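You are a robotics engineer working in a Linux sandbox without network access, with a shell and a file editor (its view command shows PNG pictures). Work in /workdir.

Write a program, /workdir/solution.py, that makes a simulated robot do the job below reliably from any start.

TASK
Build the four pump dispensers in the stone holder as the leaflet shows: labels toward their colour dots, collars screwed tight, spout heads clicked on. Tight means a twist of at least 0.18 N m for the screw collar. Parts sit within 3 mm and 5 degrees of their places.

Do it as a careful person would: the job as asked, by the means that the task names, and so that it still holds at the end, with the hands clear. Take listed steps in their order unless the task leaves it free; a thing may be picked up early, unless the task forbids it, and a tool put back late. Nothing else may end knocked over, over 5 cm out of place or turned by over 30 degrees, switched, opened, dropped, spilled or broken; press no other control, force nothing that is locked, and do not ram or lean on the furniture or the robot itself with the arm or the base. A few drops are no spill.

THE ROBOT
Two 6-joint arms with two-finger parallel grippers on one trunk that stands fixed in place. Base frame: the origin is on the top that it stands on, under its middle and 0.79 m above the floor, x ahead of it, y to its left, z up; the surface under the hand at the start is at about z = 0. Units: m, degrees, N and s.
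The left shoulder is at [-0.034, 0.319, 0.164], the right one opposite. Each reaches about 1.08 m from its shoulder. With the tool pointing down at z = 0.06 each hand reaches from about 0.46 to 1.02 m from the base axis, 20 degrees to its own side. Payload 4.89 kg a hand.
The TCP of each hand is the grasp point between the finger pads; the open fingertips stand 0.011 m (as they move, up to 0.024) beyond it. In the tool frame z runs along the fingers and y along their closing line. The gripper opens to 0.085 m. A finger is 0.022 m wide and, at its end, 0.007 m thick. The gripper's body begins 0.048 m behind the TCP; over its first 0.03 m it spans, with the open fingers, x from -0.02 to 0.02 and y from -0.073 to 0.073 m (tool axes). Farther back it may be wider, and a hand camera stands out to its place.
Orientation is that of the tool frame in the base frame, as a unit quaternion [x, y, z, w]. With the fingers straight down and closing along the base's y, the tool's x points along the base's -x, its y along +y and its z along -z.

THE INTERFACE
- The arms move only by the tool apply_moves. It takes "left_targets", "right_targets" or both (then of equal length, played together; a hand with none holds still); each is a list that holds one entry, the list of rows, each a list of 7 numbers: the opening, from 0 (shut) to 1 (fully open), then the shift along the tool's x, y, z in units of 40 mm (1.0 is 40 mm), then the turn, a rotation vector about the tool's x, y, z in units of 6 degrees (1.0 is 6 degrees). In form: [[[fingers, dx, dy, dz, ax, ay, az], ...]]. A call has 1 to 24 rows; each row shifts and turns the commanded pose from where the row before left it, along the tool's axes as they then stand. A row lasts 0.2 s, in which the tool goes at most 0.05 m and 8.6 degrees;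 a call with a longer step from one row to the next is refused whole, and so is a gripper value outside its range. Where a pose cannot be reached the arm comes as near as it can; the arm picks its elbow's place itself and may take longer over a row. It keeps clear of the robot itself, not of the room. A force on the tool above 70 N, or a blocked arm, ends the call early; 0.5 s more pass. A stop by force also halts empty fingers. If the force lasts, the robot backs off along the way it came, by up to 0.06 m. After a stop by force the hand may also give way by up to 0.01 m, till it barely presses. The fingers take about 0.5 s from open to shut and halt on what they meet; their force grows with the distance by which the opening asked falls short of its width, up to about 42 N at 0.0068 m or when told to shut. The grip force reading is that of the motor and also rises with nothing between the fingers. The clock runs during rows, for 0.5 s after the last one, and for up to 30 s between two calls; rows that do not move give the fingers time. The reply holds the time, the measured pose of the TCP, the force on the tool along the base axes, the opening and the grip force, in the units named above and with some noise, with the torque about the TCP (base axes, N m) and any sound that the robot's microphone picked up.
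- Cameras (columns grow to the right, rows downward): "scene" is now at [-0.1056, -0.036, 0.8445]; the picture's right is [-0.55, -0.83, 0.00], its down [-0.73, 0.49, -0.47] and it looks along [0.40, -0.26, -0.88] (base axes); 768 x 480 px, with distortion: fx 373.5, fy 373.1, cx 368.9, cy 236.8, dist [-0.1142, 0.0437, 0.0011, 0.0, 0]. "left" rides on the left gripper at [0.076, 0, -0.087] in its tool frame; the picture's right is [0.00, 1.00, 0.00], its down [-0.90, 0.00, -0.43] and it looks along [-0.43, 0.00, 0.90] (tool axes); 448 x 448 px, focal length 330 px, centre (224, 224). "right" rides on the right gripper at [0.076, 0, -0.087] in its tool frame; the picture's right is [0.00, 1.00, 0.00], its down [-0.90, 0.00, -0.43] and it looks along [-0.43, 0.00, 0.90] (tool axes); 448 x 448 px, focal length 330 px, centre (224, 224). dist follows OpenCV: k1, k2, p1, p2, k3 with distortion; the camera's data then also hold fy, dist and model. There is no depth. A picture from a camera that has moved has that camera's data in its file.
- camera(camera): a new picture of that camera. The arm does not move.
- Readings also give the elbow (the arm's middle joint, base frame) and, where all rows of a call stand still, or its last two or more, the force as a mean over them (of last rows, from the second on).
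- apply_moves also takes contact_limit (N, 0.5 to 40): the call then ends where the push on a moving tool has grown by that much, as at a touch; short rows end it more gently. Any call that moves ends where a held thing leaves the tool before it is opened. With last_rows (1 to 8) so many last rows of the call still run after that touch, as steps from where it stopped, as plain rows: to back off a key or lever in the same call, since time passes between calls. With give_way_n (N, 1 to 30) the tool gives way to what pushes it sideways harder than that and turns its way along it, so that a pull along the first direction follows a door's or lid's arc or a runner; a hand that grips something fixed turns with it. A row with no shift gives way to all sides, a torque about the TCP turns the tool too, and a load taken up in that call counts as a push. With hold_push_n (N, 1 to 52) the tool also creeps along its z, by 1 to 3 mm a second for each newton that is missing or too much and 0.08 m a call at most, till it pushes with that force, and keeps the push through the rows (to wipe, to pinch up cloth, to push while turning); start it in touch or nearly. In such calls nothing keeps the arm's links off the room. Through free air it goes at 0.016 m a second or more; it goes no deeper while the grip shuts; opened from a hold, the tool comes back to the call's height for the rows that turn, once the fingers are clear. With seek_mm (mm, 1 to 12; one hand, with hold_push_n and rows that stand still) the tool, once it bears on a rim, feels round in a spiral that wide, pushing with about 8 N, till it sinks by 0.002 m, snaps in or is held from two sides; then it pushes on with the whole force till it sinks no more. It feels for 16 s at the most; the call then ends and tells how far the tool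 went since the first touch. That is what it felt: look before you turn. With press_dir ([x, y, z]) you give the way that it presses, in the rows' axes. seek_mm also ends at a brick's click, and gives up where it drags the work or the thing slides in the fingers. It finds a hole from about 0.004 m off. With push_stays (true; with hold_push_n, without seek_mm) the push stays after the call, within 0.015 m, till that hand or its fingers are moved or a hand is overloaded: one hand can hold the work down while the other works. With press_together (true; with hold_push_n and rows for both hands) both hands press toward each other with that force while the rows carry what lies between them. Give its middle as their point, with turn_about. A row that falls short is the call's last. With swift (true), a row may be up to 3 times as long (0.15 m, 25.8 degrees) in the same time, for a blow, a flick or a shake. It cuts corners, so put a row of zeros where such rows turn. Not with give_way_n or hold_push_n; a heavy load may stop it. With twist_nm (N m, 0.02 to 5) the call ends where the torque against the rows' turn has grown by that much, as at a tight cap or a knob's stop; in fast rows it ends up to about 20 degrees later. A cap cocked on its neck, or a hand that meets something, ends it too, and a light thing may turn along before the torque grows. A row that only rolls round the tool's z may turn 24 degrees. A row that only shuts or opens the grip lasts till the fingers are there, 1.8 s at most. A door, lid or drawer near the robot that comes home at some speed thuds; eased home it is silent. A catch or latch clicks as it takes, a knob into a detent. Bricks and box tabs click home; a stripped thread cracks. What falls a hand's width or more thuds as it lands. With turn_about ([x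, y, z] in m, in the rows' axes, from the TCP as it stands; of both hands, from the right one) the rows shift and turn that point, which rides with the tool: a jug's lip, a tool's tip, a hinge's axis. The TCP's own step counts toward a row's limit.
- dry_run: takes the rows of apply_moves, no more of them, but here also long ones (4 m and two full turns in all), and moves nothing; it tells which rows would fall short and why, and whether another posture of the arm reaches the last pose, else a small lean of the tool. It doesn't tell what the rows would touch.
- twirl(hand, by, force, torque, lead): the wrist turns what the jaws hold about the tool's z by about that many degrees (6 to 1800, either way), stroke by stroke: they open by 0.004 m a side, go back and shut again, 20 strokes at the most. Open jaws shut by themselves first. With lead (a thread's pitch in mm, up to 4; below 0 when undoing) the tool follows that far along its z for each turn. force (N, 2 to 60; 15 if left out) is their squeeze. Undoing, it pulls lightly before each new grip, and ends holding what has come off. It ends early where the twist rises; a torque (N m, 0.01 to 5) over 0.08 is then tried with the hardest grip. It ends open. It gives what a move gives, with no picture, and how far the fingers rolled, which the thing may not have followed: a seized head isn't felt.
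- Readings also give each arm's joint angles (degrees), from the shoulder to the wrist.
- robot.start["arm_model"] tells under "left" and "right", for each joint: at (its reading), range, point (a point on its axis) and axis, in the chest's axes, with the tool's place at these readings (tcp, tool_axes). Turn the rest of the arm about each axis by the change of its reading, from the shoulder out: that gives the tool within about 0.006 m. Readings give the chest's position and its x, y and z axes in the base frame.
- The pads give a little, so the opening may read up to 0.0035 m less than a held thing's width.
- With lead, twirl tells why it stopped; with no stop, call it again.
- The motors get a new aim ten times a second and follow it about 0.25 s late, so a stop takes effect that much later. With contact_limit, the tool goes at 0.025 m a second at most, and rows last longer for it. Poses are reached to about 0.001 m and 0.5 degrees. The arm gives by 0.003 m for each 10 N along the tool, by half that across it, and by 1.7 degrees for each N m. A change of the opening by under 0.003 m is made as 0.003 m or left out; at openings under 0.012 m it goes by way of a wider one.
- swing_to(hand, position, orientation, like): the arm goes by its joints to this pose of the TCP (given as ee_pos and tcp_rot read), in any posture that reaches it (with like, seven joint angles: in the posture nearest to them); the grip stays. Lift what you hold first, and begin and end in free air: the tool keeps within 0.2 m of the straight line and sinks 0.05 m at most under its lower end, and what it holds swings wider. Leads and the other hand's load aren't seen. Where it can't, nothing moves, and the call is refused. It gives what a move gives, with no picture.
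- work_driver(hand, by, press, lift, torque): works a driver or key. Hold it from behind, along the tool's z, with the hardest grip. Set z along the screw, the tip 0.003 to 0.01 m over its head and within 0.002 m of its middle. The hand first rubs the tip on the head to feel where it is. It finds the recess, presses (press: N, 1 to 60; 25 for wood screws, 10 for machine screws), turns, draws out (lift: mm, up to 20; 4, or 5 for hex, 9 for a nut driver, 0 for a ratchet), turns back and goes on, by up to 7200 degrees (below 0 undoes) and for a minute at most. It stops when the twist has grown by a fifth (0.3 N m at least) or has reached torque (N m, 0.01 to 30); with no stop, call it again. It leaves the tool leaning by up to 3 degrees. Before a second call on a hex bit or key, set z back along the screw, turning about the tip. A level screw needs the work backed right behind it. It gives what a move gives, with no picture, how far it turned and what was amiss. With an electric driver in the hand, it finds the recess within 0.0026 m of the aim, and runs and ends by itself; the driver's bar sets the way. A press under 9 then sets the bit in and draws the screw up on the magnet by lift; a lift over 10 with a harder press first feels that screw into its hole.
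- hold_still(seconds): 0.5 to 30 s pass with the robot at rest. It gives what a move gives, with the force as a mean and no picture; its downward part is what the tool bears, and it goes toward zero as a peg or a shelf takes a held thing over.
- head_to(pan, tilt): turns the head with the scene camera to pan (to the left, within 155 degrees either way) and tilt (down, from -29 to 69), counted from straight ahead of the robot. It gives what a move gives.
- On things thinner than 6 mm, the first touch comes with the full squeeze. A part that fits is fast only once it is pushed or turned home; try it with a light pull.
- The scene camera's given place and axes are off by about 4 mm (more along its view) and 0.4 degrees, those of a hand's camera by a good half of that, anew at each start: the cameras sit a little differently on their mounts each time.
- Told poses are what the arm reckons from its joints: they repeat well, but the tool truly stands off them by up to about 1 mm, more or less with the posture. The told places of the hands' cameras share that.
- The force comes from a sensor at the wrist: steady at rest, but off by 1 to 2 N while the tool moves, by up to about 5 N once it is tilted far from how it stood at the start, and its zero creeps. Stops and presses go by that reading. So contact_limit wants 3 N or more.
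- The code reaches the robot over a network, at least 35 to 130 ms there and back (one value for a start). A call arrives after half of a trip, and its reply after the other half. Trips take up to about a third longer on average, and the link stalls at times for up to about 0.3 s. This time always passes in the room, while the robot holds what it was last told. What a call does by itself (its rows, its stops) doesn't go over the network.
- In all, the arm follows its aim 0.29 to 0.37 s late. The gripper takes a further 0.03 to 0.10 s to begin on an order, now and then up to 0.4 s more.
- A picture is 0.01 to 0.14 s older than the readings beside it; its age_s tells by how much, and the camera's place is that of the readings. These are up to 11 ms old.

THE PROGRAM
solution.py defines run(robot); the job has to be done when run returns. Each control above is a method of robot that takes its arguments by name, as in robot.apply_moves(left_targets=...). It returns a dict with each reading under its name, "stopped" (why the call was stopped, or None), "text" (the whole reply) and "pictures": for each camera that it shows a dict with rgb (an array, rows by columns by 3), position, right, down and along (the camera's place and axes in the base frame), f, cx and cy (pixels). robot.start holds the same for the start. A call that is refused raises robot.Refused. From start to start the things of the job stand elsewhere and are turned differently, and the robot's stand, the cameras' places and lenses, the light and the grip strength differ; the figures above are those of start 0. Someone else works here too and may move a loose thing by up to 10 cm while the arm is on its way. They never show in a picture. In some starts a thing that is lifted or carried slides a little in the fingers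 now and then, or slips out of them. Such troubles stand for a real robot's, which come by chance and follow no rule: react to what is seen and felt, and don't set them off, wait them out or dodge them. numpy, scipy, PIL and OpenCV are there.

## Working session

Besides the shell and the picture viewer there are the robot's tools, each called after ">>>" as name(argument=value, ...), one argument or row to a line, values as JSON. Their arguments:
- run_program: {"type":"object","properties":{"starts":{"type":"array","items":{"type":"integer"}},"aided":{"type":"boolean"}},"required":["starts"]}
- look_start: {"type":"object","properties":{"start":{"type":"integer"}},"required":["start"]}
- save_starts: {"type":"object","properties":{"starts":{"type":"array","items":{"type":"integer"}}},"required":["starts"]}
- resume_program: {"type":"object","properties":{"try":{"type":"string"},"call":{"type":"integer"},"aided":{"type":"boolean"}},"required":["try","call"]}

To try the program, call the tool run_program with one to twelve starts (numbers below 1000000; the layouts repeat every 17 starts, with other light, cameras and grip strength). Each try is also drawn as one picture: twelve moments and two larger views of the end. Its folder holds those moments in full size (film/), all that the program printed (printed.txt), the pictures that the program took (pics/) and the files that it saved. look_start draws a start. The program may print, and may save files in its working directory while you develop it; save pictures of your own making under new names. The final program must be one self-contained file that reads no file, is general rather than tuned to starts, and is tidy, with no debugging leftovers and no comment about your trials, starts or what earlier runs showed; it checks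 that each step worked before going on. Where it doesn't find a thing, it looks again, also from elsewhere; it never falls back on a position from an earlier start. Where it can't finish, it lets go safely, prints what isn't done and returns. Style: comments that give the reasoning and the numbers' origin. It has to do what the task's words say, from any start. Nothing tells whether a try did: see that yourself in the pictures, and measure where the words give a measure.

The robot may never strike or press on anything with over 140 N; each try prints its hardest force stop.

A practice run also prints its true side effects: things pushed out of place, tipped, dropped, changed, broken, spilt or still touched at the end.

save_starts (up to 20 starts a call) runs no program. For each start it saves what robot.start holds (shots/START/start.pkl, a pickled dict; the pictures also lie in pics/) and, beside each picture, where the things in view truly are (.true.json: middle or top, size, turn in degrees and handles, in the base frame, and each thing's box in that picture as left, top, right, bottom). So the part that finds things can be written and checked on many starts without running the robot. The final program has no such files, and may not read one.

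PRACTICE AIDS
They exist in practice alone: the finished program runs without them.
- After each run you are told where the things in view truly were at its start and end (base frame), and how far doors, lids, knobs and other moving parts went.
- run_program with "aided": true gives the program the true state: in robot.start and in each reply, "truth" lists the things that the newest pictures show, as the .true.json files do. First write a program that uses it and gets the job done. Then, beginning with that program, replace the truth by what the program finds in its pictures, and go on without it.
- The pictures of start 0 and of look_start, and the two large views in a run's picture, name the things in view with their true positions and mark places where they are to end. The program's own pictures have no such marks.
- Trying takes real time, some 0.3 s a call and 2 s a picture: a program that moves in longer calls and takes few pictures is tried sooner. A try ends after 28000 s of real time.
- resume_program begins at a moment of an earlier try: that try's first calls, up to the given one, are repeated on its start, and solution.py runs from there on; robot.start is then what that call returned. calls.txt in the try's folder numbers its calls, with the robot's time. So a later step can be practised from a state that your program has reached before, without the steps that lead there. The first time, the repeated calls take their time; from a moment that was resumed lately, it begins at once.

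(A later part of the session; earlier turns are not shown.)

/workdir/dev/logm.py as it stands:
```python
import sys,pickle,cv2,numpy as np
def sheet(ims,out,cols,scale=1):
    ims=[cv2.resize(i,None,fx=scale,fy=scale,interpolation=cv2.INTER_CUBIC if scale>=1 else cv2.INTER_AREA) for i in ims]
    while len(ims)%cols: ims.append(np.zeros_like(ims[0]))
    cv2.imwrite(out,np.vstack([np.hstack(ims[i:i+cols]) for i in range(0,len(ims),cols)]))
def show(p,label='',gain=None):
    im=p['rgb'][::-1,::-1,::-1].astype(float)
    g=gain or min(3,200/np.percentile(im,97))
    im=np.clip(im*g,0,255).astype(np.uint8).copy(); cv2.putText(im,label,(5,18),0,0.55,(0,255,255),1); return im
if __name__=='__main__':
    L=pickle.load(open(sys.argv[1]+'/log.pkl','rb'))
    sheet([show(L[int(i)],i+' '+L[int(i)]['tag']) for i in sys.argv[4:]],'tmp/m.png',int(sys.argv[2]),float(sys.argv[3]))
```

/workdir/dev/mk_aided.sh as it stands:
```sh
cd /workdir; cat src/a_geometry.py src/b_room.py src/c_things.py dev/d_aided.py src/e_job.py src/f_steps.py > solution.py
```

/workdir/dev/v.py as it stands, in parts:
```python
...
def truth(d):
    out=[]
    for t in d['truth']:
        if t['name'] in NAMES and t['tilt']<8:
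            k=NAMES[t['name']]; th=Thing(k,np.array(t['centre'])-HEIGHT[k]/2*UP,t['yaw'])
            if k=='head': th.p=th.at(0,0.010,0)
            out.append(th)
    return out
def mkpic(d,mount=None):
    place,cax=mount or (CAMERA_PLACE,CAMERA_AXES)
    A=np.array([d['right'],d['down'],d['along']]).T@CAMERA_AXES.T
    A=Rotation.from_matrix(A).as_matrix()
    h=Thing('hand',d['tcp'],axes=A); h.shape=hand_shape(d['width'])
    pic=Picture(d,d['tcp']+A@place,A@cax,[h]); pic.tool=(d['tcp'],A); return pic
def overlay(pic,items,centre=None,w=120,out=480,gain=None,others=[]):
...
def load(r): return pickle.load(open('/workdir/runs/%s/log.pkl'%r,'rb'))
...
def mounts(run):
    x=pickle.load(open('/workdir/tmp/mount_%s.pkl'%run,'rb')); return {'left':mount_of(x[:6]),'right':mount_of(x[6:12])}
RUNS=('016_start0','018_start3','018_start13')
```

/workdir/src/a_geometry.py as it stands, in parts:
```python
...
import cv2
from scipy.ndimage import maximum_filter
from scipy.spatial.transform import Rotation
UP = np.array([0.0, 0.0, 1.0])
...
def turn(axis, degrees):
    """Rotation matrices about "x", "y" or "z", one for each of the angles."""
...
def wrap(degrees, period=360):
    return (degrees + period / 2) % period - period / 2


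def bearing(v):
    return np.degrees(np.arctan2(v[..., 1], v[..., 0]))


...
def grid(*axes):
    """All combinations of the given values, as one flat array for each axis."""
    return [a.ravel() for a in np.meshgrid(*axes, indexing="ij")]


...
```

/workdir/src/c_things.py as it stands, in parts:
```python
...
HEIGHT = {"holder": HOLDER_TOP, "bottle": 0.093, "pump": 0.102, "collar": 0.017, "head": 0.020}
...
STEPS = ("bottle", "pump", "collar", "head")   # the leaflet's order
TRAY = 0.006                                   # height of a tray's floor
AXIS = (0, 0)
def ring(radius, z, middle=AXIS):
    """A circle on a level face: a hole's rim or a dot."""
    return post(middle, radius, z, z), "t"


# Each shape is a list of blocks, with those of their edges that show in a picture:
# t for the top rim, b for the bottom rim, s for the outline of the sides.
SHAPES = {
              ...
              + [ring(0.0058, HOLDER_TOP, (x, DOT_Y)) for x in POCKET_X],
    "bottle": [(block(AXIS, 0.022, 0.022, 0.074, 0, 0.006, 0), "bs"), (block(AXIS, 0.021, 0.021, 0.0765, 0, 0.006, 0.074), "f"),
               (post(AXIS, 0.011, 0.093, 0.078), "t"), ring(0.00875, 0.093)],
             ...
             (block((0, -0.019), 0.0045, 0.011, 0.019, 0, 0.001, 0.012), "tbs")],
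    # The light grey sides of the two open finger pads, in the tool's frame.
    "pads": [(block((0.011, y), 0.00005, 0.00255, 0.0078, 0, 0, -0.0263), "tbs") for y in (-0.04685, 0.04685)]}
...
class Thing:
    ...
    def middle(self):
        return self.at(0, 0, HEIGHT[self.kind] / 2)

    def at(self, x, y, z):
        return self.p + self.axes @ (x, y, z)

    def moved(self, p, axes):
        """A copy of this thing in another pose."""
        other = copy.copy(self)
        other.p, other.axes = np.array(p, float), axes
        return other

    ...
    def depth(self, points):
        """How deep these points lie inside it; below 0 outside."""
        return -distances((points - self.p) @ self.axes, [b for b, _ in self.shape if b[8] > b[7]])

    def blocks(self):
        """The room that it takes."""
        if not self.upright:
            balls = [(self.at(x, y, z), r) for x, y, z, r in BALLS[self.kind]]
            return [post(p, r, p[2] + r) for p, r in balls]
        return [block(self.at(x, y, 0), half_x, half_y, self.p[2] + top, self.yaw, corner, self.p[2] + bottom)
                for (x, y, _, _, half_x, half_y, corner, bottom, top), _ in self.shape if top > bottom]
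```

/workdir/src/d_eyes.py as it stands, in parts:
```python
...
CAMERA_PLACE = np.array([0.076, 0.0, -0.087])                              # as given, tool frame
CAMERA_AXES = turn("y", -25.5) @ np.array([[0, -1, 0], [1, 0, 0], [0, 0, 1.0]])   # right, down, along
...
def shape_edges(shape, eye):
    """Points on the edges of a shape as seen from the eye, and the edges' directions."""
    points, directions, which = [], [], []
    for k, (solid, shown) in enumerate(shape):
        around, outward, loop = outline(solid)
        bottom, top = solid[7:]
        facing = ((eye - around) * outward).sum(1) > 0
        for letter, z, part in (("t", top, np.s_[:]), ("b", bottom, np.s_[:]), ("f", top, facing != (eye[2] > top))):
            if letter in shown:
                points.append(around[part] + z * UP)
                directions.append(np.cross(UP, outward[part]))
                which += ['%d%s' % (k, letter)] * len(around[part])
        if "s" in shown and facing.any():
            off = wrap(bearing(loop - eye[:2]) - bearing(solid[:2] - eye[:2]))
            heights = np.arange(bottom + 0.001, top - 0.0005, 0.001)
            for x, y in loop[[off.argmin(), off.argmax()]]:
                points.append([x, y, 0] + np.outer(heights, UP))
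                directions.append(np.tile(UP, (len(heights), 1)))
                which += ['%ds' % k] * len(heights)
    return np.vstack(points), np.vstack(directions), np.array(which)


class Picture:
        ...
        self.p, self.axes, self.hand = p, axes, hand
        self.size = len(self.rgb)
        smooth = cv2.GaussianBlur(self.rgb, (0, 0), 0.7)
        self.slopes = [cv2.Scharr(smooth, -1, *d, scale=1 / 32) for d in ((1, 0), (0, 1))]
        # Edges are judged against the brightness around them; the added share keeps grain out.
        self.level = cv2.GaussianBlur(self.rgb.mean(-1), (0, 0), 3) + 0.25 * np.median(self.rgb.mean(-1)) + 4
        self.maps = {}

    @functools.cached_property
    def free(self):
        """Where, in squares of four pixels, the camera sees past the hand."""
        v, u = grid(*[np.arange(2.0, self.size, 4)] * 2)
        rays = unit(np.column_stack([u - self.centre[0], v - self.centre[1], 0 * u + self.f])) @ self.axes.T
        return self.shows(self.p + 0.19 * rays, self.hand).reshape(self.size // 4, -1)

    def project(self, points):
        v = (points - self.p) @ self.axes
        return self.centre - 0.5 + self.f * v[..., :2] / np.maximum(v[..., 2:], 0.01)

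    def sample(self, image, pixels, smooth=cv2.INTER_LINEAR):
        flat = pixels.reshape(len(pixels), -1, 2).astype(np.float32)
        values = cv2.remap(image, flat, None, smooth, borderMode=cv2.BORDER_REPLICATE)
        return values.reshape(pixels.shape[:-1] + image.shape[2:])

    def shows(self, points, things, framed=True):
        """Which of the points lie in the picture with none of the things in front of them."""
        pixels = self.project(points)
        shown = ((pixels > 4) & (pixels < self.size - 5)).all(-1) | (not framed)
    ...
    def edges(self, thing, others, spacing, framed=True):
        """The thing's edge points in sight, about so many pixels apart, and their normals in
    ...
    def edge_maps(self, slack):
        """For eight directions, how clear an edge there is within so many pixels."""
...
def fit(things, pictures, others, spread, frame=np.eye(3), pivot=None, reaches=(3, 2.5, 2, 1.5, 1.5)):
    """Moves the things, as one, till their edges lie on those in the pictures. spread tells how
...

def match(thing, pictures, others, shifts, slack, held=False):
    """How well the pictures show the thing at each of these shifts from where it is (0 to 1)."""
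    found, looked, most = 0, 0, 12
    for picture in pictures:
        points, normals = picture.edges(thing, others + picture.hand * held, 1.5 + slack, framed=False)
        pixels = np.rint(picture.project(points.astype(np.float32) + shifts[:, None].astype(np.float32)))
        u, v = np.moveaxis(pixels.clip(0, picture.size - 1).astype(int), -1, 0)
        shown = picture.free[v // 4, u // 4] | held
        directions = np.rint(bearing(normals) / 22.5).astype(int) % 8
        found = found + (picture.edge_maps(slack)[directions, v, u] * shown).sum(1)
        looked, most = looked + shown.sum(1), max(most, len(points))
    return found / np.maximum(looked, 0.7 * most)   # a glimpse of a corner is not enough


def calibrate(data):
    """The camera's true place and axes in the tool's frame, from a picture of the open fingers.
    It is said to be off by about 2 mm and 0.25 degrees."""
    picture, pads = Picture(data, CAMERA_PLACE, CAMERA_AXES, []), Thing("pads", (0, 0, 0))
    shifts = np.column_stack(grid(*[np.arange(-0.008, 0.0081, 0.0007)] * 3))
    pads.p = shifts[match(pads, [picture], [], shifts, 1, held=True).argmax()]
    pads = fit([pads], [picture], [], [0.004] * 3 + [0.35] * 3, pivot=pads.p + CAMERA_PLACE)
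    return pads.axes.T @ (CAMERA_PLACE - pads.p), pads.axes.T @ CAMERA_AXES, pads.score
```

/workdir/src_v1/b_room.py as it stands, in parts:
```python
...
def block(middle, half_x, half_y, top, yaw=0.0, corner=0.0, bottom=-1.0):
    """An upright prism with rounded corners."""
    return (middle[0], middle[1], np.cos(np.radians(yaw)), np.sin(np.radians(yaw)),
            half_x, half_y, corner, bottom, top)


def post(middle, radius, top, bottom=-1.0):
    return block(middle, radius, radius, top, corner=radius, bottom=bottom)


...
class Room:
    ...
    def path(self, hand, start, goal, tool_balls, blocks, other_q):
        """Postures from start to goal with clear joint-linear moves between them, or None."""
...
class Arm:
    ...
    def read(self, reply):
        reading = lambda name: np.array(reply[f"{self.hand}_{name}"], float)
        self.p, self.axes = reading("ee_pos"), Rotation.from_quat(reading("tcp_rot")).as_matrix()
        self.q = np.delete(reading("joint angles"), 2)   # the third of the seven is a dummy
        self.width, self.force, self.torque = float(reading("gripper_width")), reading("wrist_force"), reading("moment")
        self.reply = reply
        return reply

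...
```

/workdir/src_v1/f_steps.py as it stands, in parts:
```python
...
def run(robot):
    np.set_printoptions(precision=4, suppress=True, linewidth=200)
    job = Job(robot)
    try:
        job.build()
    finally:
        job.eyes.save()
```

```bash
cd /workdir; python3 - <<'E'
s=open('src/c_things.py').read()
a=s.index('    "bottle": [(block(AXIS, 0.022'); b=s.index('    # The light grey sides')
s=s[:a]+'''    "bottle": [(block(AXIS, 0.0218, 0.0218, 0.074, 0, 0.0058, 0), "bs"),
               (block(AXIS, 0.0211, 0.0211, 0.076, 0, 0.007, 0.074), "o"),
               (post(AXIS, 0.0111, 0.093, 0.076), "t"), ring(0.0089, 0.093)],
    "pump": [(post(AXIS, 0.0025, 0.036, 0), "bs"), (post(AXIS, 0.005, 0.0455, 0.036), ""),        # tube, cone
             (post(AXIS, 0.0074, 0.0693, 0.0455), "bs"), (post(AXIS, 0.0116, 0.072, 0.0693), "tb"),   # body, flange
             (post(AXIS, 0.0067, 0.0826, 0.072), "os"),                                           # boss
             (post(AXIS, 0.004, 0.100, 0.0826), "s"), (post(AXIS, 0.0033, 0.1017, 0.100), "o")],  # stem
    "collar": [(post(AXIS, 0.0151, 0.0142, 0), "bs"), (post(AXIS, 0.01425, 0.017, 0.0142), "t"),
               ring(0.0073, 0.017), ring(0.012, 0)],
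    "head": [(post(AXIS, 0.0099, 0.019, 0.001), "s"), (post(AXIS, 0.0091, 0.020, 0.019), "t"),
             (post(AXIS, 0.0091, 0.001, 0), "b"), ring(0.0045, 0),
             (block((0, -0.0197), 0.0036, 0.0102, 0.018, 0, 0.001, 0.0135), "obs")],
'''+s[b:]
s=s.replace("# t for the top rim, b for the bottom rim, s for the outline of the sides.","# t the top rim, o only so much of it as is outline, b the bottom rim, s the outline of the sides.")
open('src/c_things.py','w').write(s)
s=open('src/d_eyes.py').read()
s=s.replace('("f", top, facing','("o", top, facing')
a=s.index('def match(')
s=s[:a]+'''def match(thing, pictures, others, shifts, slack, held=False):
    """How well the pictures show the thing, give or take slack (m), at each of these shifts from
    where it is; from 0 to 1."""
    found, looked, most = 0, 0, 12
    for picture in pictures:
        blur = int(np.clip(np.rint(slack * picture.f / np.linalg.norm(thing.middle - picture.p) - 0.5), 1, 5))
        points, normals = picture.edges(thing, others + picture.hand * held, 1.5 + blur, framed=False)
        u, v = picture.pixels(points + shifts[:, None])
        shown = picture.free[v, u] | held
        directions = np.rint(bearing(normals) / 22.5).astype(int) % 8
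        found = found + (picture.edge_maps(blur)[directions, v, u] * shown).sum(1)
        looked, most = looked + shown.sum(1), max(most, len(points))
    return found / np.maximum(looked, 0.7 * most)   # a glimpse of a corner is not enough


def calibrate(data):
    """The camera's true place and axes in the tool's frame, from a picture of the open fingers.
    It is said to be off by about 2 mm and 0.25 degrees."""
    picture, pads = Picture(data, CAMERA_PLACE, CAMERA_AXES, []), Thing("pads", (0, 0, 0))
    shifts = np.column_stack(grid(*[np.arange(-0.008, 0.0081, 0.0007)] * 3))
    pads.p = shifts[match(pads, [picture], [], shifts, 0.0005, held=True).argmax()]
    pads = fit([pads], [picture], [], [0.004] * 3 + [0.35] * 3, pivot=pads.p + CAMERA_PLACE)
    return pads.axes.T @ (CAMERA_PLACE - pads.p), pads.axes.T @ CAMERA_AXES, pads.score


def search(poses, pictures, others, low, high, count):
    """Up to count things that stand in one of the poses, with their middles between two corners
    of the bench; the clearest first."""
    kind = poses[0].kind
    step = 0.006 if kind == "holder" else 0.003
    x, y = grid(np.arange(low[0], high[0], step), np.arange(low[1], high[1], step))
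    places = np.column_stack([x, y, 0 * x])
    cells = (x - low[0]) // 0.07 * 100 + (y - low[1]) // 0.07   # over a cell, a thing looks much the same
    guesses = []
    for pose in poses:
        tone, spots = TONES[kind]
        spots = places[:, None] + np.array([pose.at(*spot) for spot in spots]).reshape(-1, 3)
        right, wrong = np.zeros((2, len(places)), int)
        for picture in pictures:
            u, v = picture.pixels(spots)
            fits = picture.tones[tone][v, u]
            right += (picture.free[v, u] & fits).all(1) * picture.free[picture.pixels(places + pose.middle)[::-1]]
        likely = right > 0
        for cell in np.unique(cells[likely]):
            here = places[likely & (cells == cell)]
            centre = here.mean(0)
            thing = pose.moved(pose.p + centre, pose.axes)
            near = [t for t in others if np.linalg.norm((t.p - centre)[:2]) < 0.2]
            scores = match(thing, [p for p in pictures if p.faces(thing)], near, here - centre, 0.7 * step)
            for _ in range(2):
                best = here[scores.argmax()]
                guesses.append((scores.max(), pose.moved(pose.p + best, pose.axes)))
                scores = scores * (np.linalg.norm(here - best, axis=1) > 0.02)
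    guesses.sort(key=lambda guess: -guess[0])
    return guesses
'''
s=s.replace('''    @functools.cached_property
    def free(self):
        """Where, in squares of four pixels, the camera sees past the hand."""''','''    @functools.cached_property
    def tones(self):
        """Where the picture is dark and where it is pale, against the brightness of the bench."""
        smooth = cv2.blur(self.rgb, (3, 3))
        most, least = smooth.max(-1), smooth.min(-1)
        bench = np.median(most[self.free])
        return {"dark": minimum_filter(most, 5) < 0.6 * bench, "any": self.free,
                "pale": maximum_filter((least > 0.5 * bench) & (least > 0.55 * most), 5)}

    @functools.cached_property
    def free(self):
        """Where the camera sees past the hand, worked out for squares of four pixels."""''')
s=s.replace('''self.hand).reshape(self.size // 4, -1)
''','''self.hand).reshape(self.size // 4, -1).repeat(4, 0).repeat(4, 1)
''')
s=s.replace('''    def sample(self''','''    def pixels(self, points):
        """Columns and rows; what lies outside the picture comes to its border, which is not free."""
        return np.moveaxis(np.rint(self.project(points)).clip(0, self.size - 1).astype(int), -1, 0)

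    def faces(self, thing):
        """Whether the thing is in the picture or near its border."""
        return abs(self.project(thing.middle) - self.centre).max() < 0.75 * self.size

    def sample(self''')
open('src/d_eyes.py','w').write(s)
E
sed -i 's/^from scipy.ndimage import maximum_filter/from scipy.ndimage import maximum_filter, minimum_filter/' src/a_geometry.py
cat > tmp/t5.py <<'E'
import sys; sys.path.insert(0,'dev')
from v import *
from collections import defaultdict
acc=defaultdict(list)
SP={'head':[(0,0,0.012),(0,-0.022,0.016)],'bottle':[(0,0,0.093)],'collar':[(0,0,0.017)],'pump':[(0,0,0.072),(0,0,0.095)],'holder':[(-0.068,0,0.032),(0,0,0.032),(0.068,0,0.032)]}
ims=[]
for r in RUNS:
    L=load(r); M=mounts(r)
    for i,d in enumerate(L):
        if d['tag'] not in('look_at','pick','build') or d['load']: continue
        pic=mkpic(d,M[d['hand']]); T=truth(d)
        sm=cv2.blur(pic.rgb,(3,3)); most,least=sm.max(-1),sm.min(-1); bench=np.median(most[pic.free])
        if 2<=i<=5: ims.append(overlay(pic,[],out=400))
        for t in T:
            if t.kind!='holder' and t.p[2]>0.0095 and t.kind!='pump' or t.p[2]>0.0115 or (t.kind=='bottle' and t.p[2]>0.008): continue
            P=np.array([t.at(*s) for s in SP[t.kind]])
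            ok=pic.shows(P,[o for o in T if o is not t]+pic.hand); u,v=pic.pixels(P)
            for k in np.flatnonzero(ok):
                if t.kind in('pump','holder'): acc[t.kind,k].append((maximum_filter(least,5)[v[k],u[k]]/bench,least[v[k],u[k]]/most[v[k],u[k]]))
                else: acc[t.kind,k].append((minimum_filter(most,5)[v[k],u[k]]/bench,0))
for k in sorted(acc): A=np.array(acc[k]); print(k,len(A),np.percentile(A[:,0],[0,2,10,50,90,98,100]),np.percentile(A[:,1],[0,2,10,50]))
sheet(ims,'tmp/m.png',4)
E
python3 tmp/t5.py
```

```text
('bottle', np.int64(0)) 85 [0.03 0.04 0.07 0.22 0.52 0.6  0.64] [0. 0. 0. 0.]
('collar', np.int64(0)) 149 [0.   0.01 0.02 0.05 0.15 0.48 0.98] [0. 0. 0. 0.]
('head', np.int64(0)) 142 [0.16 0.2  0.22 0.28 0.39 0.52 0.76] [0. 0. 0. 0.]
('head', np.int64(1)) 135 [0.17 0.19 0.22 0.26 0.33 0.42 0.45] [0. 0. 0. 0.]
('holder', np.int64(0)) 24 [0.09 0.14 0.34 1.06 1.22 1.29 1.29] [0.71 0.73 0.81 0.91]
('holder', np.int64(1)) 28 [0.34 0.36 0.4  0.99 1.2  1.25 1.28] [0.75 0.77 0.8  0.9 ]
('holder', np.int64(2)) 24 [0.12 0.17 0.23 0.96 1.15 1.25 1.28] [0.51 0.53 0.69 0.89]
('pump', np.int64(0)) 70 [0.21 0.77 0.98 1.38 1.76 1.87 2.07] [0.77 0.8  0.86 0.94]
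('pump', np.int64(1)) 66 [0.22 0.55 1.27 1.58 1.87 1.96 2.06] [0.81 0.84 0.91 0.96]
```

View /workdir/tmp/m.png

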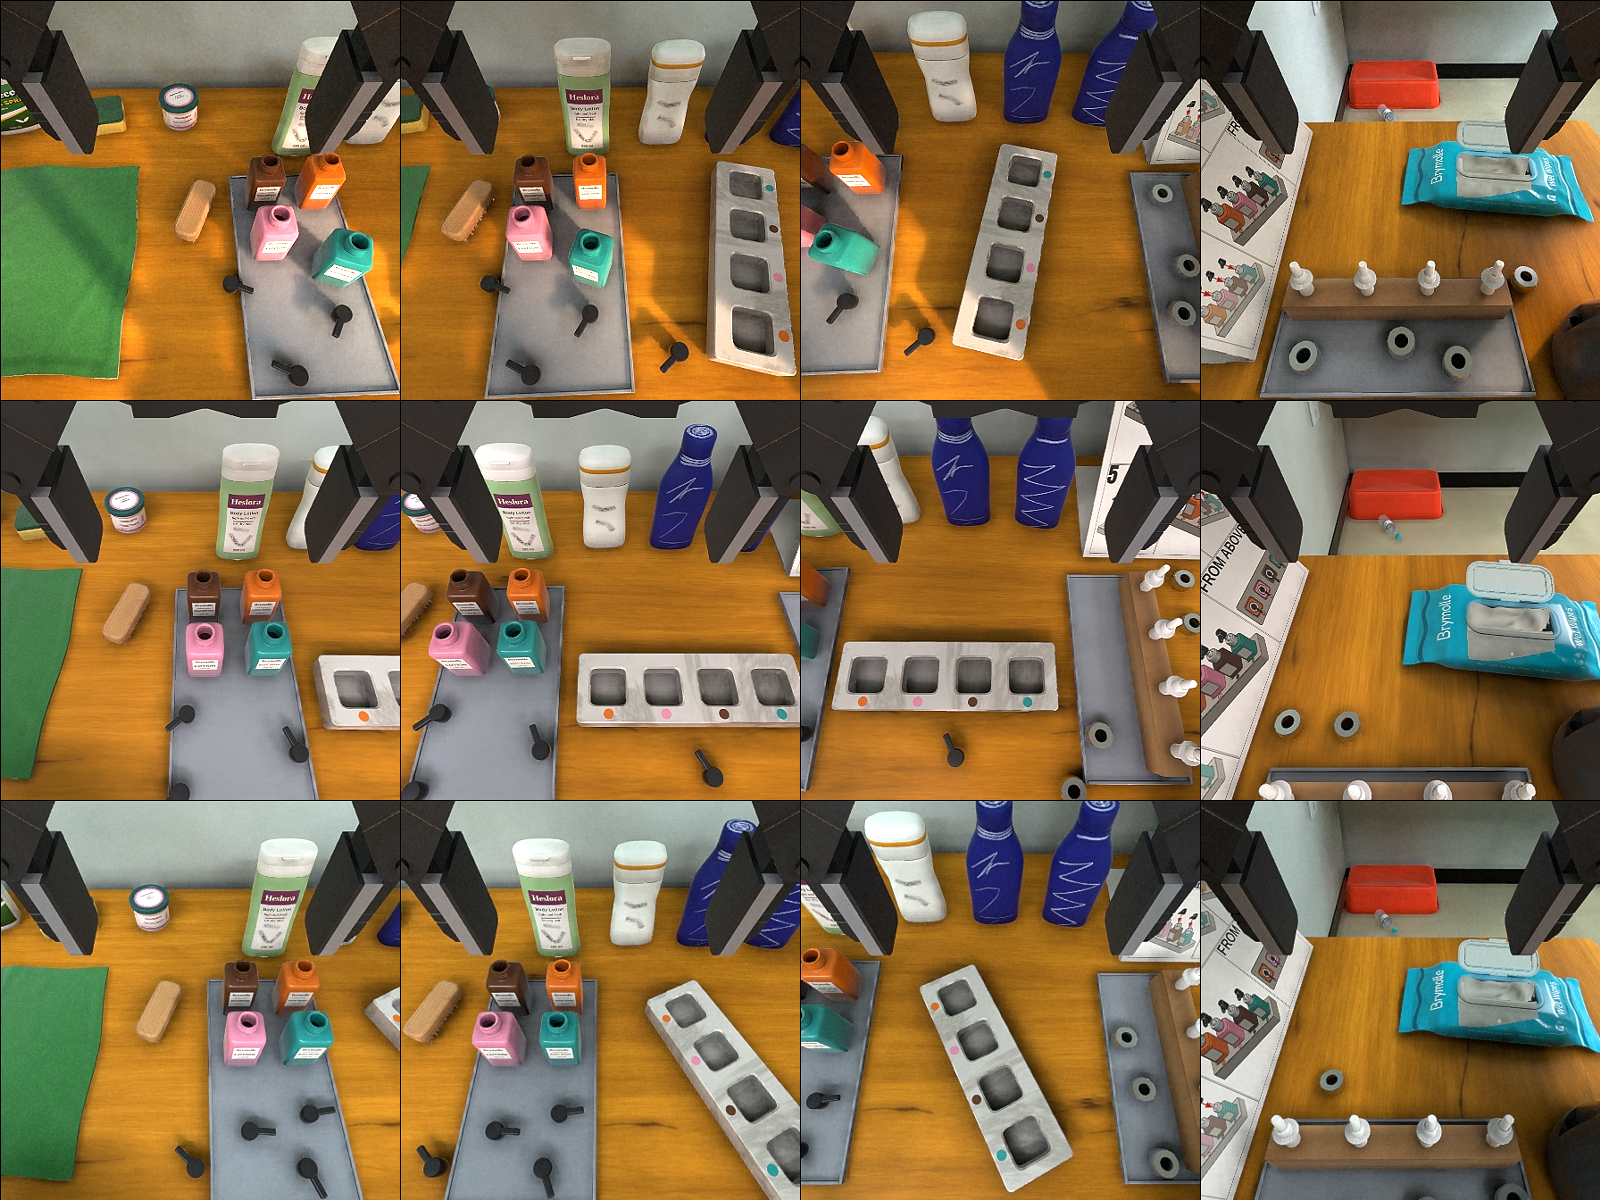

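```bash
cd /workdir; python3 - <<'E'
s=open('src/d_eyes.py').read()
s=s.replace('''< 0.6 * bench, "any": self.free,
                "pale": maximum_filter((least > 0.5 * bench) & (least > 0.55 * most), 5)}''','''< 0.65 * bench,
                "pale": maximum_filter((least > 0.6 * bench) & (least > 0.65 * most), 5)}''')
a=s.index('def search(')
s=s[:a]+'''def has_tones(thing, picture, shifts):
    """Whether the picture shows the thing's place, at each shift, and is as dark or pale there
    as the thing would make it."""
    shown = picture.free[picture.pixels(thing.middle + shifts)[::-1]]
    tone, spots = TONES[thing.kind]
    if thing.kind in ("bottle", "collar") and abs(thing.axes[2, 2]) < 0.9:
        spots = []   # their dark holes only show from above
    for spot in spots:
        u, v = picture.pixels(thing.at(*spot) + shifts)
        shown = shown & picture.free[v, u] & picture.tones[tone][v, u]
    return shown


def search(poses, pictures, others, low, high, count):
    """Up to count things that rest in one of the poses, with their middles between two corners
    of the bench; the clearest first."""
    step = 0.006 if poses[0].kind == "holder" else 0.003
    x, y = grid(np.arange(low[0], high[0], step), np.arange(low[1], high[1], step))
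    places = np.column_stack([x, y, 0 * x])
    cells = (x - low[0]) // 0.07 * 100 + (y - low[1]) // 0.07   # over a cell, a thing looks much the same
    guesses = []
    for pose in poses:
        likely = np.any([has_tones(pose, picture, places) for picture in pictures], 0)
        for cell in np.unique(cells[likely]):
            here = places[likely & (cells == cell)]
            thing = pose.moved(pose.p + here.mean(0), pose.axes)
            scores = match(thing, pictures, near(thing, others), here - here.mean(0), 0.7 * step) + 0 * here[:, 0]
            for _ in range(2):
                best = here[scores.argmax()]
                guesses.append((scores.max(), pose.moved(pose.p + best, pose.axes)))
                scores = scores * (np.linalg.norm(here - best, axis=1) > 0.02)
    tried, found = [], []
    for score, guess in sorted(guesses, key=lambda guess: -guess[0]):
        if score < 0.15 or len(tried) >= 3 * count + 8:
            break
        if sum(np.linalg.norm(guess.middle - t.middle) < 0.012 for t in tried) < 2:
            tried.append(guess)
            seen = settle_on(guess, pictures, others)
            if seen: seen.coarse = score
            found += [seen] if seen and any(has_tones(seen, picture, np.zeros(3)) for picture in pictures) else []
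    best = []
    for thing in sorted(found, key=lambda thing: -thing.score):
        if not any(thing.overlaps(t) for t in others + best):
            best.append(thing)
    return best[:count]


def near(thing, others):
    return [t for t in others if np.linalg.norm((t.p - thing.p)[:2]) < 0.15 + 0.1 * (t.kind in ("holder", "rack"))]


def settle_on(thing, pictures, others):
    """The thing, fitted as one that rests on the bench or a tray."""
    tilt = 0 if abs(thing.axes[2, 2]) > 0.99 else 6
    return fit([thing], [p for p in pictures if p.faces(thing)], near(thing, others),
               [0.004, 0.004, 0.003 * (thing.kind != "holder"), tilt, tilt, 6], reaches=(5, 3.5, 2.5, 2, 1.5, 1.5))
'''
s=s.replace('''    for picture in pictures:
        blur =''','''    for picture in (picture for picture in pictures if picture.faces(thing)):
        blur =''')
s=s.replace('''SIGHT = ''','''# Spots on each thing that are dark or pale in any light: holes, black and white plastic, stone.
TONES = {"holder": ("pale", [(-0.034, 0.034, 0.032), (0, 0, 0.032), (0.034, 0.034, 0.032)]),
         "bottle": ("dark", [(0, 0, 0.093)]), "pump": ("pale", [(0, 0, 0.072), (0, 0, 0.095)]),
         "collar": ("dark", [(0, 0, 0.015)]), "head": ("dark", [(0, 0, 0.012), (0, -0.022, 0.016)])}
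SIGHT = ''')
open('src/d_eyes.py','w').write(s)
s=open('src/c_things.py').read()
s=s.replace('''    def blocks(self):''','''    def overlaps(self, other):
        """Whether the two would stand in one another."""
        return other.depth(np.array([self.middle, self.at(0, 0, 0.85 * HEIGHT[self.kind])])).max() > -0.005

    def blocks(self):''')
s+='''

def rest_poses(kind, fallen=False):
    """The ways in which a thing can rest on the bench, with its middle over the origin and
    halfway up a tray's floor. Each tuple: tilt, turn about its own axis, height of its middle."""
    ways = {"holder": [(0, 0, 0.013)], "bottle": [(0, 0, 0.0465)], "pump": [(0, 0, 0.057)],
            "collar": [(0, 0, 0.0085)], "head": [(0, 0, 0.010)]}[kind]
    poses = []
    for tilt, roll, height in ways:
        span = {"holder": 180, "bottle": 90, "head": 360}.get(kind, 1)
        for yaw in np.arange(0, span, 4 if kind == "holder" else 10):
            axes = turn("z", yaw) @ turn("x", tilt) @ turn("z", roll)
            poses.append(Thing(kind, (height + TRAY / 2) * UP - HEIGHT[kind] / 2 * axes[:, 2], axes=axes))
    return poses
'''
open('src/c_things.py','w').write(s)
E
cat > tmp/t6.py <<'E'
import sys; sys.path.insert(0,'dev')
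from v import *
for r in sys.argv[1:]:
    L=load(r); M=calibrate(L[2])[:2]; P=[mkpic(d,M) for d in L[2:6]]; T=[t for d in L[2:6] for t in truth(d)]
    slab=Thing('rack',(0.3,0,0)); slab.shape=[(block(AXIS,2,2,0.049),'')]
    O=[]
    for kind in ('holder',)+STEPS:
        t0=time.time()
        F=search(rest_poses(kind),P,O,(0.10,-0.72),(0.50,0.32),1+2 if kind=='holder' else 4+3)
        s=''
        for f in F:
            t=min([t for t in T if t.kind==kind],key=lambda t:np.linalg.norm(t.p-f.p)); e=(f.p-t.p)*1e3
            s+='\n     %.2f %.2f '%(f.score,f.coarse)+(str(e)+' %.0f'%wrap(f.yaw-t.yaw,{'holder':180,'bottle':90,'head':360}.get(kind,1e-9)) if np.linalg.norm(e)<10 else 'FALSE %s'%f.p)
        print(r,kind,'%.1fs'%(time.time()-t0),s)
        O+=F[:1 if kind=='holder' else 4]
E
python3 tmp/t6.py 016_start0 018_start13 > tmp/o1 2>&1 & python3 tmp/t6.py 018_start3; wait; cat tmp/o1
```

```text
Traceback (most recent call last):
  File "/workdir/tmp/t6.py", line 4, in <module>
    L=load(r); M=calibrate(L[2])[:2]; P=[mkpic(d,M) for d in L[2:6]]; T=[t for d in L[2:6] for t in truth(d)]
                 ~~~~~~~~~^^^^^^
  File "d_eyes", line 211, in calibrate
  File "d_eyes", line 195, in match
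  File "d_eyes", line 195, in <genexpr>
  File "d_eyes", line 92, in faces
  File "c_things", line 79, in middle
KeyError: 'pads'Traceback (most recent call last):
  File "/workdir/tmp/t6.py", line 4, in <module>
    L=load(r); M=calibrate(L[2])[:2]; P=[mkpic(d,M) for d in L[2:6]]; T=[t for d in L[2:6] for t in truth(d)]
                 ~~~~~~~~~^^^^^^
  File "d_eyes", line 211, in calibrate
  File "d_eyes", line 195, in match
  File "d_eyes", line 195, in <genexpr>
  File "d_eyes", line 92, in faces
  File "c_things", line 79, in middle
KeyError: 'pads'
```

```bash
cd /workdir; sed -i 's/return self.at(0, 0, HEIGHT\[self.kind\] \/ 2)/return self.at(0, 0, HEIGHT.get(self.kind, 0) \/ 2)/' src/c_things.py; export OMP_NUM_THREADS=1 OPENBLAS_NUM_THREADS=1; python3 tmp/t6.py 016_start0 018_start13 > tmp/o1 2>&1 & python3 tmp/t6.py 018_start3; wait; cat tmp/o1
```

```text
Traceback (most recent call last):
  File "/workdir/tmp/t6.py", line 9, in <module>
    F=search(rest_poses(kind),P,O,(0.10,-0.72),(0.50,0.32),1+2 if kind=='holder' else 4+3)
  File "d_eyes", line 238, in search
  File "d_eyes", line 225, in has_tones
ValueError: operands could not be broadcast together with shapes (2,11658,448) (11658,) Traceback (most recent call last):
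  File "/workdir/tmp/t6.py", line 9, in <module>
    F=search(rest_poses(kind),P,O,(0.10,-0.72),(0.50,0.32),1+2 if kind=='holder' else 4+3)
  File "d_eyes", line 238, in search
  File "d_eyes", line 225, in has_tones
ValueError: operands could not be broadcast together with shapes (2,11658,448) (11658,) 
```

```bash
cd /workdir; python3 - <<'E'
s=open('src/d_eyes.py').read()
s=s.replace('''        """Columns and rows; what lies outside the picture comes to its border, which is not free."""
        return np.moveaxis(np.rint(self.project(points)).clip(0, self.size - 1).astype(int), -1, 0)''','''        """Rows and columns; what lies outside the picture comes to its border, which is not free."""
        pixels = np.rint(self.project(points)).clip(0, self.size - 1).astype(int)
        return pixels[..., 1], pixels[..., 0]''')
s=s.replace("u, v = picture.pixels","v, u = picture.pixels").replace("picture.pixels(thing.middle + shifts)[::-1]","picture.pixels(thing.middle + shifts)")
open('src/d_eyes.py','w').write(s)
E
export OMP_NUM_THREADS=1 OPENBLAS_NUM_THREADS=1; python3 tmp/t6.py 016_start0 018_start13 > tmp/o1 2>&1 & python3 tmp/t6.py 018_start3; wait; cat tmp/o1
```

```text
018_start3 holder 26.1s 
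     0.41 0.58 FALSE [ 0.29 -0.19  0.  ]
     0.35 0.50 FALSE [ 0.15 -0.62  0.  ]
     0.33 0.49 FALSE [ 0.16 -0.56  0.  ]
018_start3 bottle 16.5s 
     0.92 0.94 [-0.89  0.17 -1.33] 1
     0.79 0.87 [-1.25  0.   -1.05] 1
     0.77 0.83 [-1.42 -0.15 -0.94] 0
     0.75 0.82 [-0.48  0.17 -2.71] 2
     0.47 0.55 FALSE [ 0.49 -0.63  0.  ]
     0.42 0.46 FALSE [ 0.49 -0.65  0.  ]
     0.36 0.45 FALSE [ 0.49 -0.53  0.  ]
018_start3 pump 4.4s 
     0.81 0.70 [-1.42  1.08  0.53] -0
     0.78 0.73 [-1.06  0.96  0.16] -0
     0.76 0.74 [-0.84  0.67 -0.18] -0
     0.46 0.59 FALSE [ 0.49 -0.59  0.01]
     0.42 0.50 FALSE [ 0.48 -0.58  0.01]
     0.39 0.47 FALSE [ 0.47 -0.33  0.01]
     0.39 0.60 FALSE [ 0.23 -0.3   0.01]
018_start3 collar 3.5s 
     0.88 0.90 [-1.61  1.87  0.11] 0
     0.86 0.87 [-1.22  1.32  0.51] -0
     0.81 0.77 [-1.05 -0.43 -3.23] -0
     0.77 0.72 [-0.2   0.57  2.87] -0
     0.44 0.45 FALSE [0.37 0.15 0.  ]
     0.42 0.47 FALSE [0.46 0.18 0.  ]
     0.40 0.42 FALSE [0.42 0.19 0.  ]
018_start3 head 30.0s 
     0.90 0.74 [-0.76  0.69  0.88] 1
     0.88 0.77 [-0.81  0.34 -1.43] 0
     0.88 0.83 [-0.96  0.68  0.16] -0
     0.37 0.68 FALSE [0.44 0.05 0.  ]
     0.34 0.66 FALSE [0.45 0.14 0.  ]
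     0.27 0.68 FALSE [0.38 0.12 0.  ]
     0.26 0.68 FALSE [0.41 0.19 0.  ]
016_start0 holder 23.4s 
     0.44 0.58 FALSE [ 0.4  -0.23  0.  ]
     0.39 0.50 FALSE [ 0.1  -0.65  0.  ]
     0.35 0.49 FALSE [ 0.15 -0.72  0.  ]
016_start0 bottle 16.1s 
     0.83 0.82 [ 0.31  0.88 -0.88] -0
     0.82 0.84 [0.17 0.64 0.58] 1
     0.78 0.84 [-0.59  0.86 -0.24] -0
     0.58 0.66 [-0.41  0.37 -0.38] -0
     0.46 0.51 FALSE [ 0.2  -0.55  0.  ]
     0.42 0.46 FALSE [ 0.49 -0.63  0.  ]
     0.41 0.49 FALSE [ 0.49 -0.58  0.  ]
016_start0 pump 4.9s 
     0.78 0.55 [-0.   -0.31 -0.64] -0
     0.77 0.60 [ 0.24 -0.23 -0.63] -0
     0.73 0.65 [ 0.6  -0.31 -0.74] 0
     0.71 0.52 [-0.25 -0.57 -1.03] -0
     0.45 0.50 FALSE [ 0.5  -0.69  0.01]
     0.43 0.55 FALSE [ 0.49 -0.55  0.01]
     0.42 0.50 FALSE [ 0.48 -0.66  0.01]
016_start0 collar 4.1s 
     0.90 0.86 [1.07 1.3  1.58] 0
     0.85 0.88 [ 0.25 -0.05 -1.31] -0
     0.83 0.85 [ 0.6  -0.01 -1.2 ] 0
     0.80 0.77 [ 0.16 -0.13 -1.49] -0
     0.48 0.49 FALSE [0.46 0.07 0.  ]
     0.41 0.46 FALSE [ 0.5  -0.67  0.  ]
     0.39 0.54 FALSE [0.39 0.1  0.  ]
016_start0 head 31.3s 
     0.86 0.76 [0.23 1.06 1.3 ] -0
     0.85 0.82 [0.11 0.52 1.23] -1
     0.85 0.78 [0.36 0.9  0.52] -0
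     0.80 0.76 FALSE [ 0.26 -0.01  0.01]
     0.49 0.81 FALSE [0.36 0.1  0.  ]
     0.35 0.70 FALSE [0.39 0.07 0.  ]
     0.31 0.78 FALSE [0.38 0.11 0.  ]
018_start13 holder 24.9s 
     0.50 0.70 [-2.3  -1.17  0.  ] -0
     0.34 0.51 FALSE [ 0.16 -0.61  0.  ]
     0.32 0.50 FALSE [ 0.15 -0.67  0.  ]
018_start13 bottle 14.8s 
     0.87 0.86 [ 0.29  0.14 -1.17] 0
     0.73 0.80 [ 0.13  0.15 -1.02] -0
     0.72 0.77 [ 0.23  0.14 -0.55] -1
     0.64 0.73 [ 0.96  0.45 -2.81] -1
     0.37 0.44 FALSE [ 0.38  0.1  -0.  ]
     0.35 0.52 FALSE [ 0.37 -0.49  0.  ]
     0.34 0.53 FALSE [ 0.2  -0.36  0.  ]
018_start13 pump 4.6s 
     0.72 0.60 [ 0.33 -0.17 -0.33] -0
     0.69 0.61 [ 0.61 -0.07 -0.19] 0
     0.66 0.56 [ 0.5  -0.34 -1.08] 0
     0.65 0.52 [0.41 0.05 0.45] -0
     0.54 0.67 FALSE [ 0.49 -0.65  0.01]
     0.38 0.45 FALSE [ 0.44 -0.59  0.01]
     0.37 0.53 FALSE [ 0.48 -0.62  0.01]
018_start13 collar 4.5s 
     0.88 0.92 [-0.21  1.76  2.69] 0
     0.86 0.63 [ 0.55  0.01 -1.69] -0
     0.85 0.91 [-0.25 -0.8  -2.87] 0
     0.80 0.85 [ 0.39 -1.05 -3.58] 0
     0.40 0.52 FALSE [0.44 0.14 0.  ]
     0.39 0.46 FALSE [ 0.43 -0.46  0.  ]
     0.38 0.56 FALSE [0.21 0.16 0.  ]
018_start13 head 32.1s 
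     0.88 0.71 [ 0.41  0.44 -0.23] -0
     0.86 0.86 [ 0.57  0.28 -0.75] -1
     0.85 0.73 [-0.44  0.05 -0.03] 1
     0.85 0.80 [ 0.06  0.13 -0.17] 0
     0.25 0.66 FALSE [ 0.38 -0.01  0.  ]
     0.20 0.76 FALSE [ 0.34 -0.01  0.  ]
```

```bash
cd /workdir; cat > tmp/t7.py <<'E'
import sys; sys.path.insert(0,'dev')
from v import *
r=RUNS[1]
L=load(r); M=calibrate(L[2])[:2]; P=[mkpic(d,M) for d in L[2:6]]; T=[t for d in L[2:6] for t in truth(d)]
H=[t for t in T if t.kind=='holder'][0]
for flip in (0,180):
    h=H.moved(H.p,turn('z',flip)@H.axes)
    print([has_tones(h,p,np.zeros(3)) for p in P],match(h,P,[],np.zeros((1,3)),0.004),settle_on(h,P,[]).score)
import cProfile
cProfile.run("search(rest_poses('head'),P,[],(0.10,-0.72),(0.50,0.32),4)",sort='tottime')
E
python3 tmp/t7.py | head -30
```

```text
[np.False_, np.True_, np.True_, np.False_] [0.84] 0.6508631112754876
[np.False_, np.False_, np.False_, np.False_] [0.8] 0.5349182713013955
         3808180 function calls in 26.113 seconds

   Ordered by: internal time

   ncalls  tottime  percall  cumtime  percall filename:lineno(function)
    26607    3.427    0.000    3.427    0.000 d_eyes:82(project)
     4971    3.306    0.001    5.989    0.001 b_room:16(distances)
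    93225    2.491    0.000    2.491    0.000 {method 'reduce' of 'numpy.ufunc' objects}
     4693    2.055    0.000    6.843    0.001 d_eyes:32(shape_edges)
     1695    1.714    0.001   21.271    0.013 d_eyes:192(match)
     9942    1.014    0.000    1.014    0.000 b_room:24(<lambda>)
     4693    1.002    0.000    7.959    0.002 d_eyes:100(shows)
     4693    0.981    0.000   17.288    0.004 d_eyes:111(edges)
    24209    0.843    0.000    2.719    0.000 numeric.py:1556(cross)
   145258    0.650    0.000    0.987    0.000 numeric.py:1420(normalize_axis_tuple)
      183    0.634    0.003    2.084    0.011 d_eyes:217(has_tones)
        1    0.557    0.557   26.107   26.107 d_eyes:230(search)
    72627    0.447    0.000    1.657    0.000 numeric.py:1482(moveaxis)
     4971    0.438    0.000    6.427    0.001 c_things:98(depth)
    38769    0.411    0.000    0.411    0.000 {built-in method numpy.array}
     9551    0.389    0.000    0.389    0.000 _methods.py:98(_clip)
    22244    0.325    0.000    0.612    0.000 _linalg.py:2623(norm)
    18772    0.310    0.000    0.558    0.000 _shape_base_impl.py:1211(tile)
    64177    0.299    0.000    0.299    0.000 {method 'astype' of 'numpy.ndarray' objects}
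     9391    0.227    0.000    0.460    0.000 _function_base_impl.py:1391(diff)
    23147    0.196    0.000    0.196    0.000 a_geometry:32(bearing)
    18772    0.180    0.000    0.218    0.000 numeric.py:910(outer)
    12794    0.163    0.000    0.163    0.000 c_things:81(at)Traceback (most recent call last):
  File "/workdir/tmp/t7.py", line 10, in <module>
    cProfile.run("search(rest_poses('head'),P,[],(0.10,-0.72),(0.50,0.32),4)",sort='tottime')
    ~~~~~~~~~~~~^^^^^^^^^^^^^^^^^^^^^^^^^^^^^^^^^^^^^^^^^^^^^^^^^^^^^^^^^^^^^^^^^^^^^^^^^^^^^
    return _pyprofile._Utils(Profile).run(statement, filename, sort)
           ~~~~~~~~~~~~~~~~~~~~~~~~~~~~~~^^^^^^^^^^^^^^^^^^^^^^^^^^^
    self._show(prof, filename, sort)
    ~~~~~~~~~~^^^^^^^^^^^^^^^^^^^^^^
    prof.print_stats(sort)
    ~~~~~~~~~~~~~~~~^^^^^^
    pstats.Stats(self).strip_dirs().sort_stats(*sort).print_stats()
    ~~~~~~~~~~~~~~~~~~~~~~~~~~~~~~~~~~~~~~~~~~~~~~~~~~~~~~~~~~~~~^^
    self.print_line(func)
    ~~~~~~~~~~~~~~~^^^^^^
    print(func_std_string(func), file=self.stream)
    ~~~~~^^^^^^^^^^^^^^^^^^^^^^^^^^^^^^^^^^^^^^^^^
BrokenPipeError: [Errno 32] Broken pipe
```

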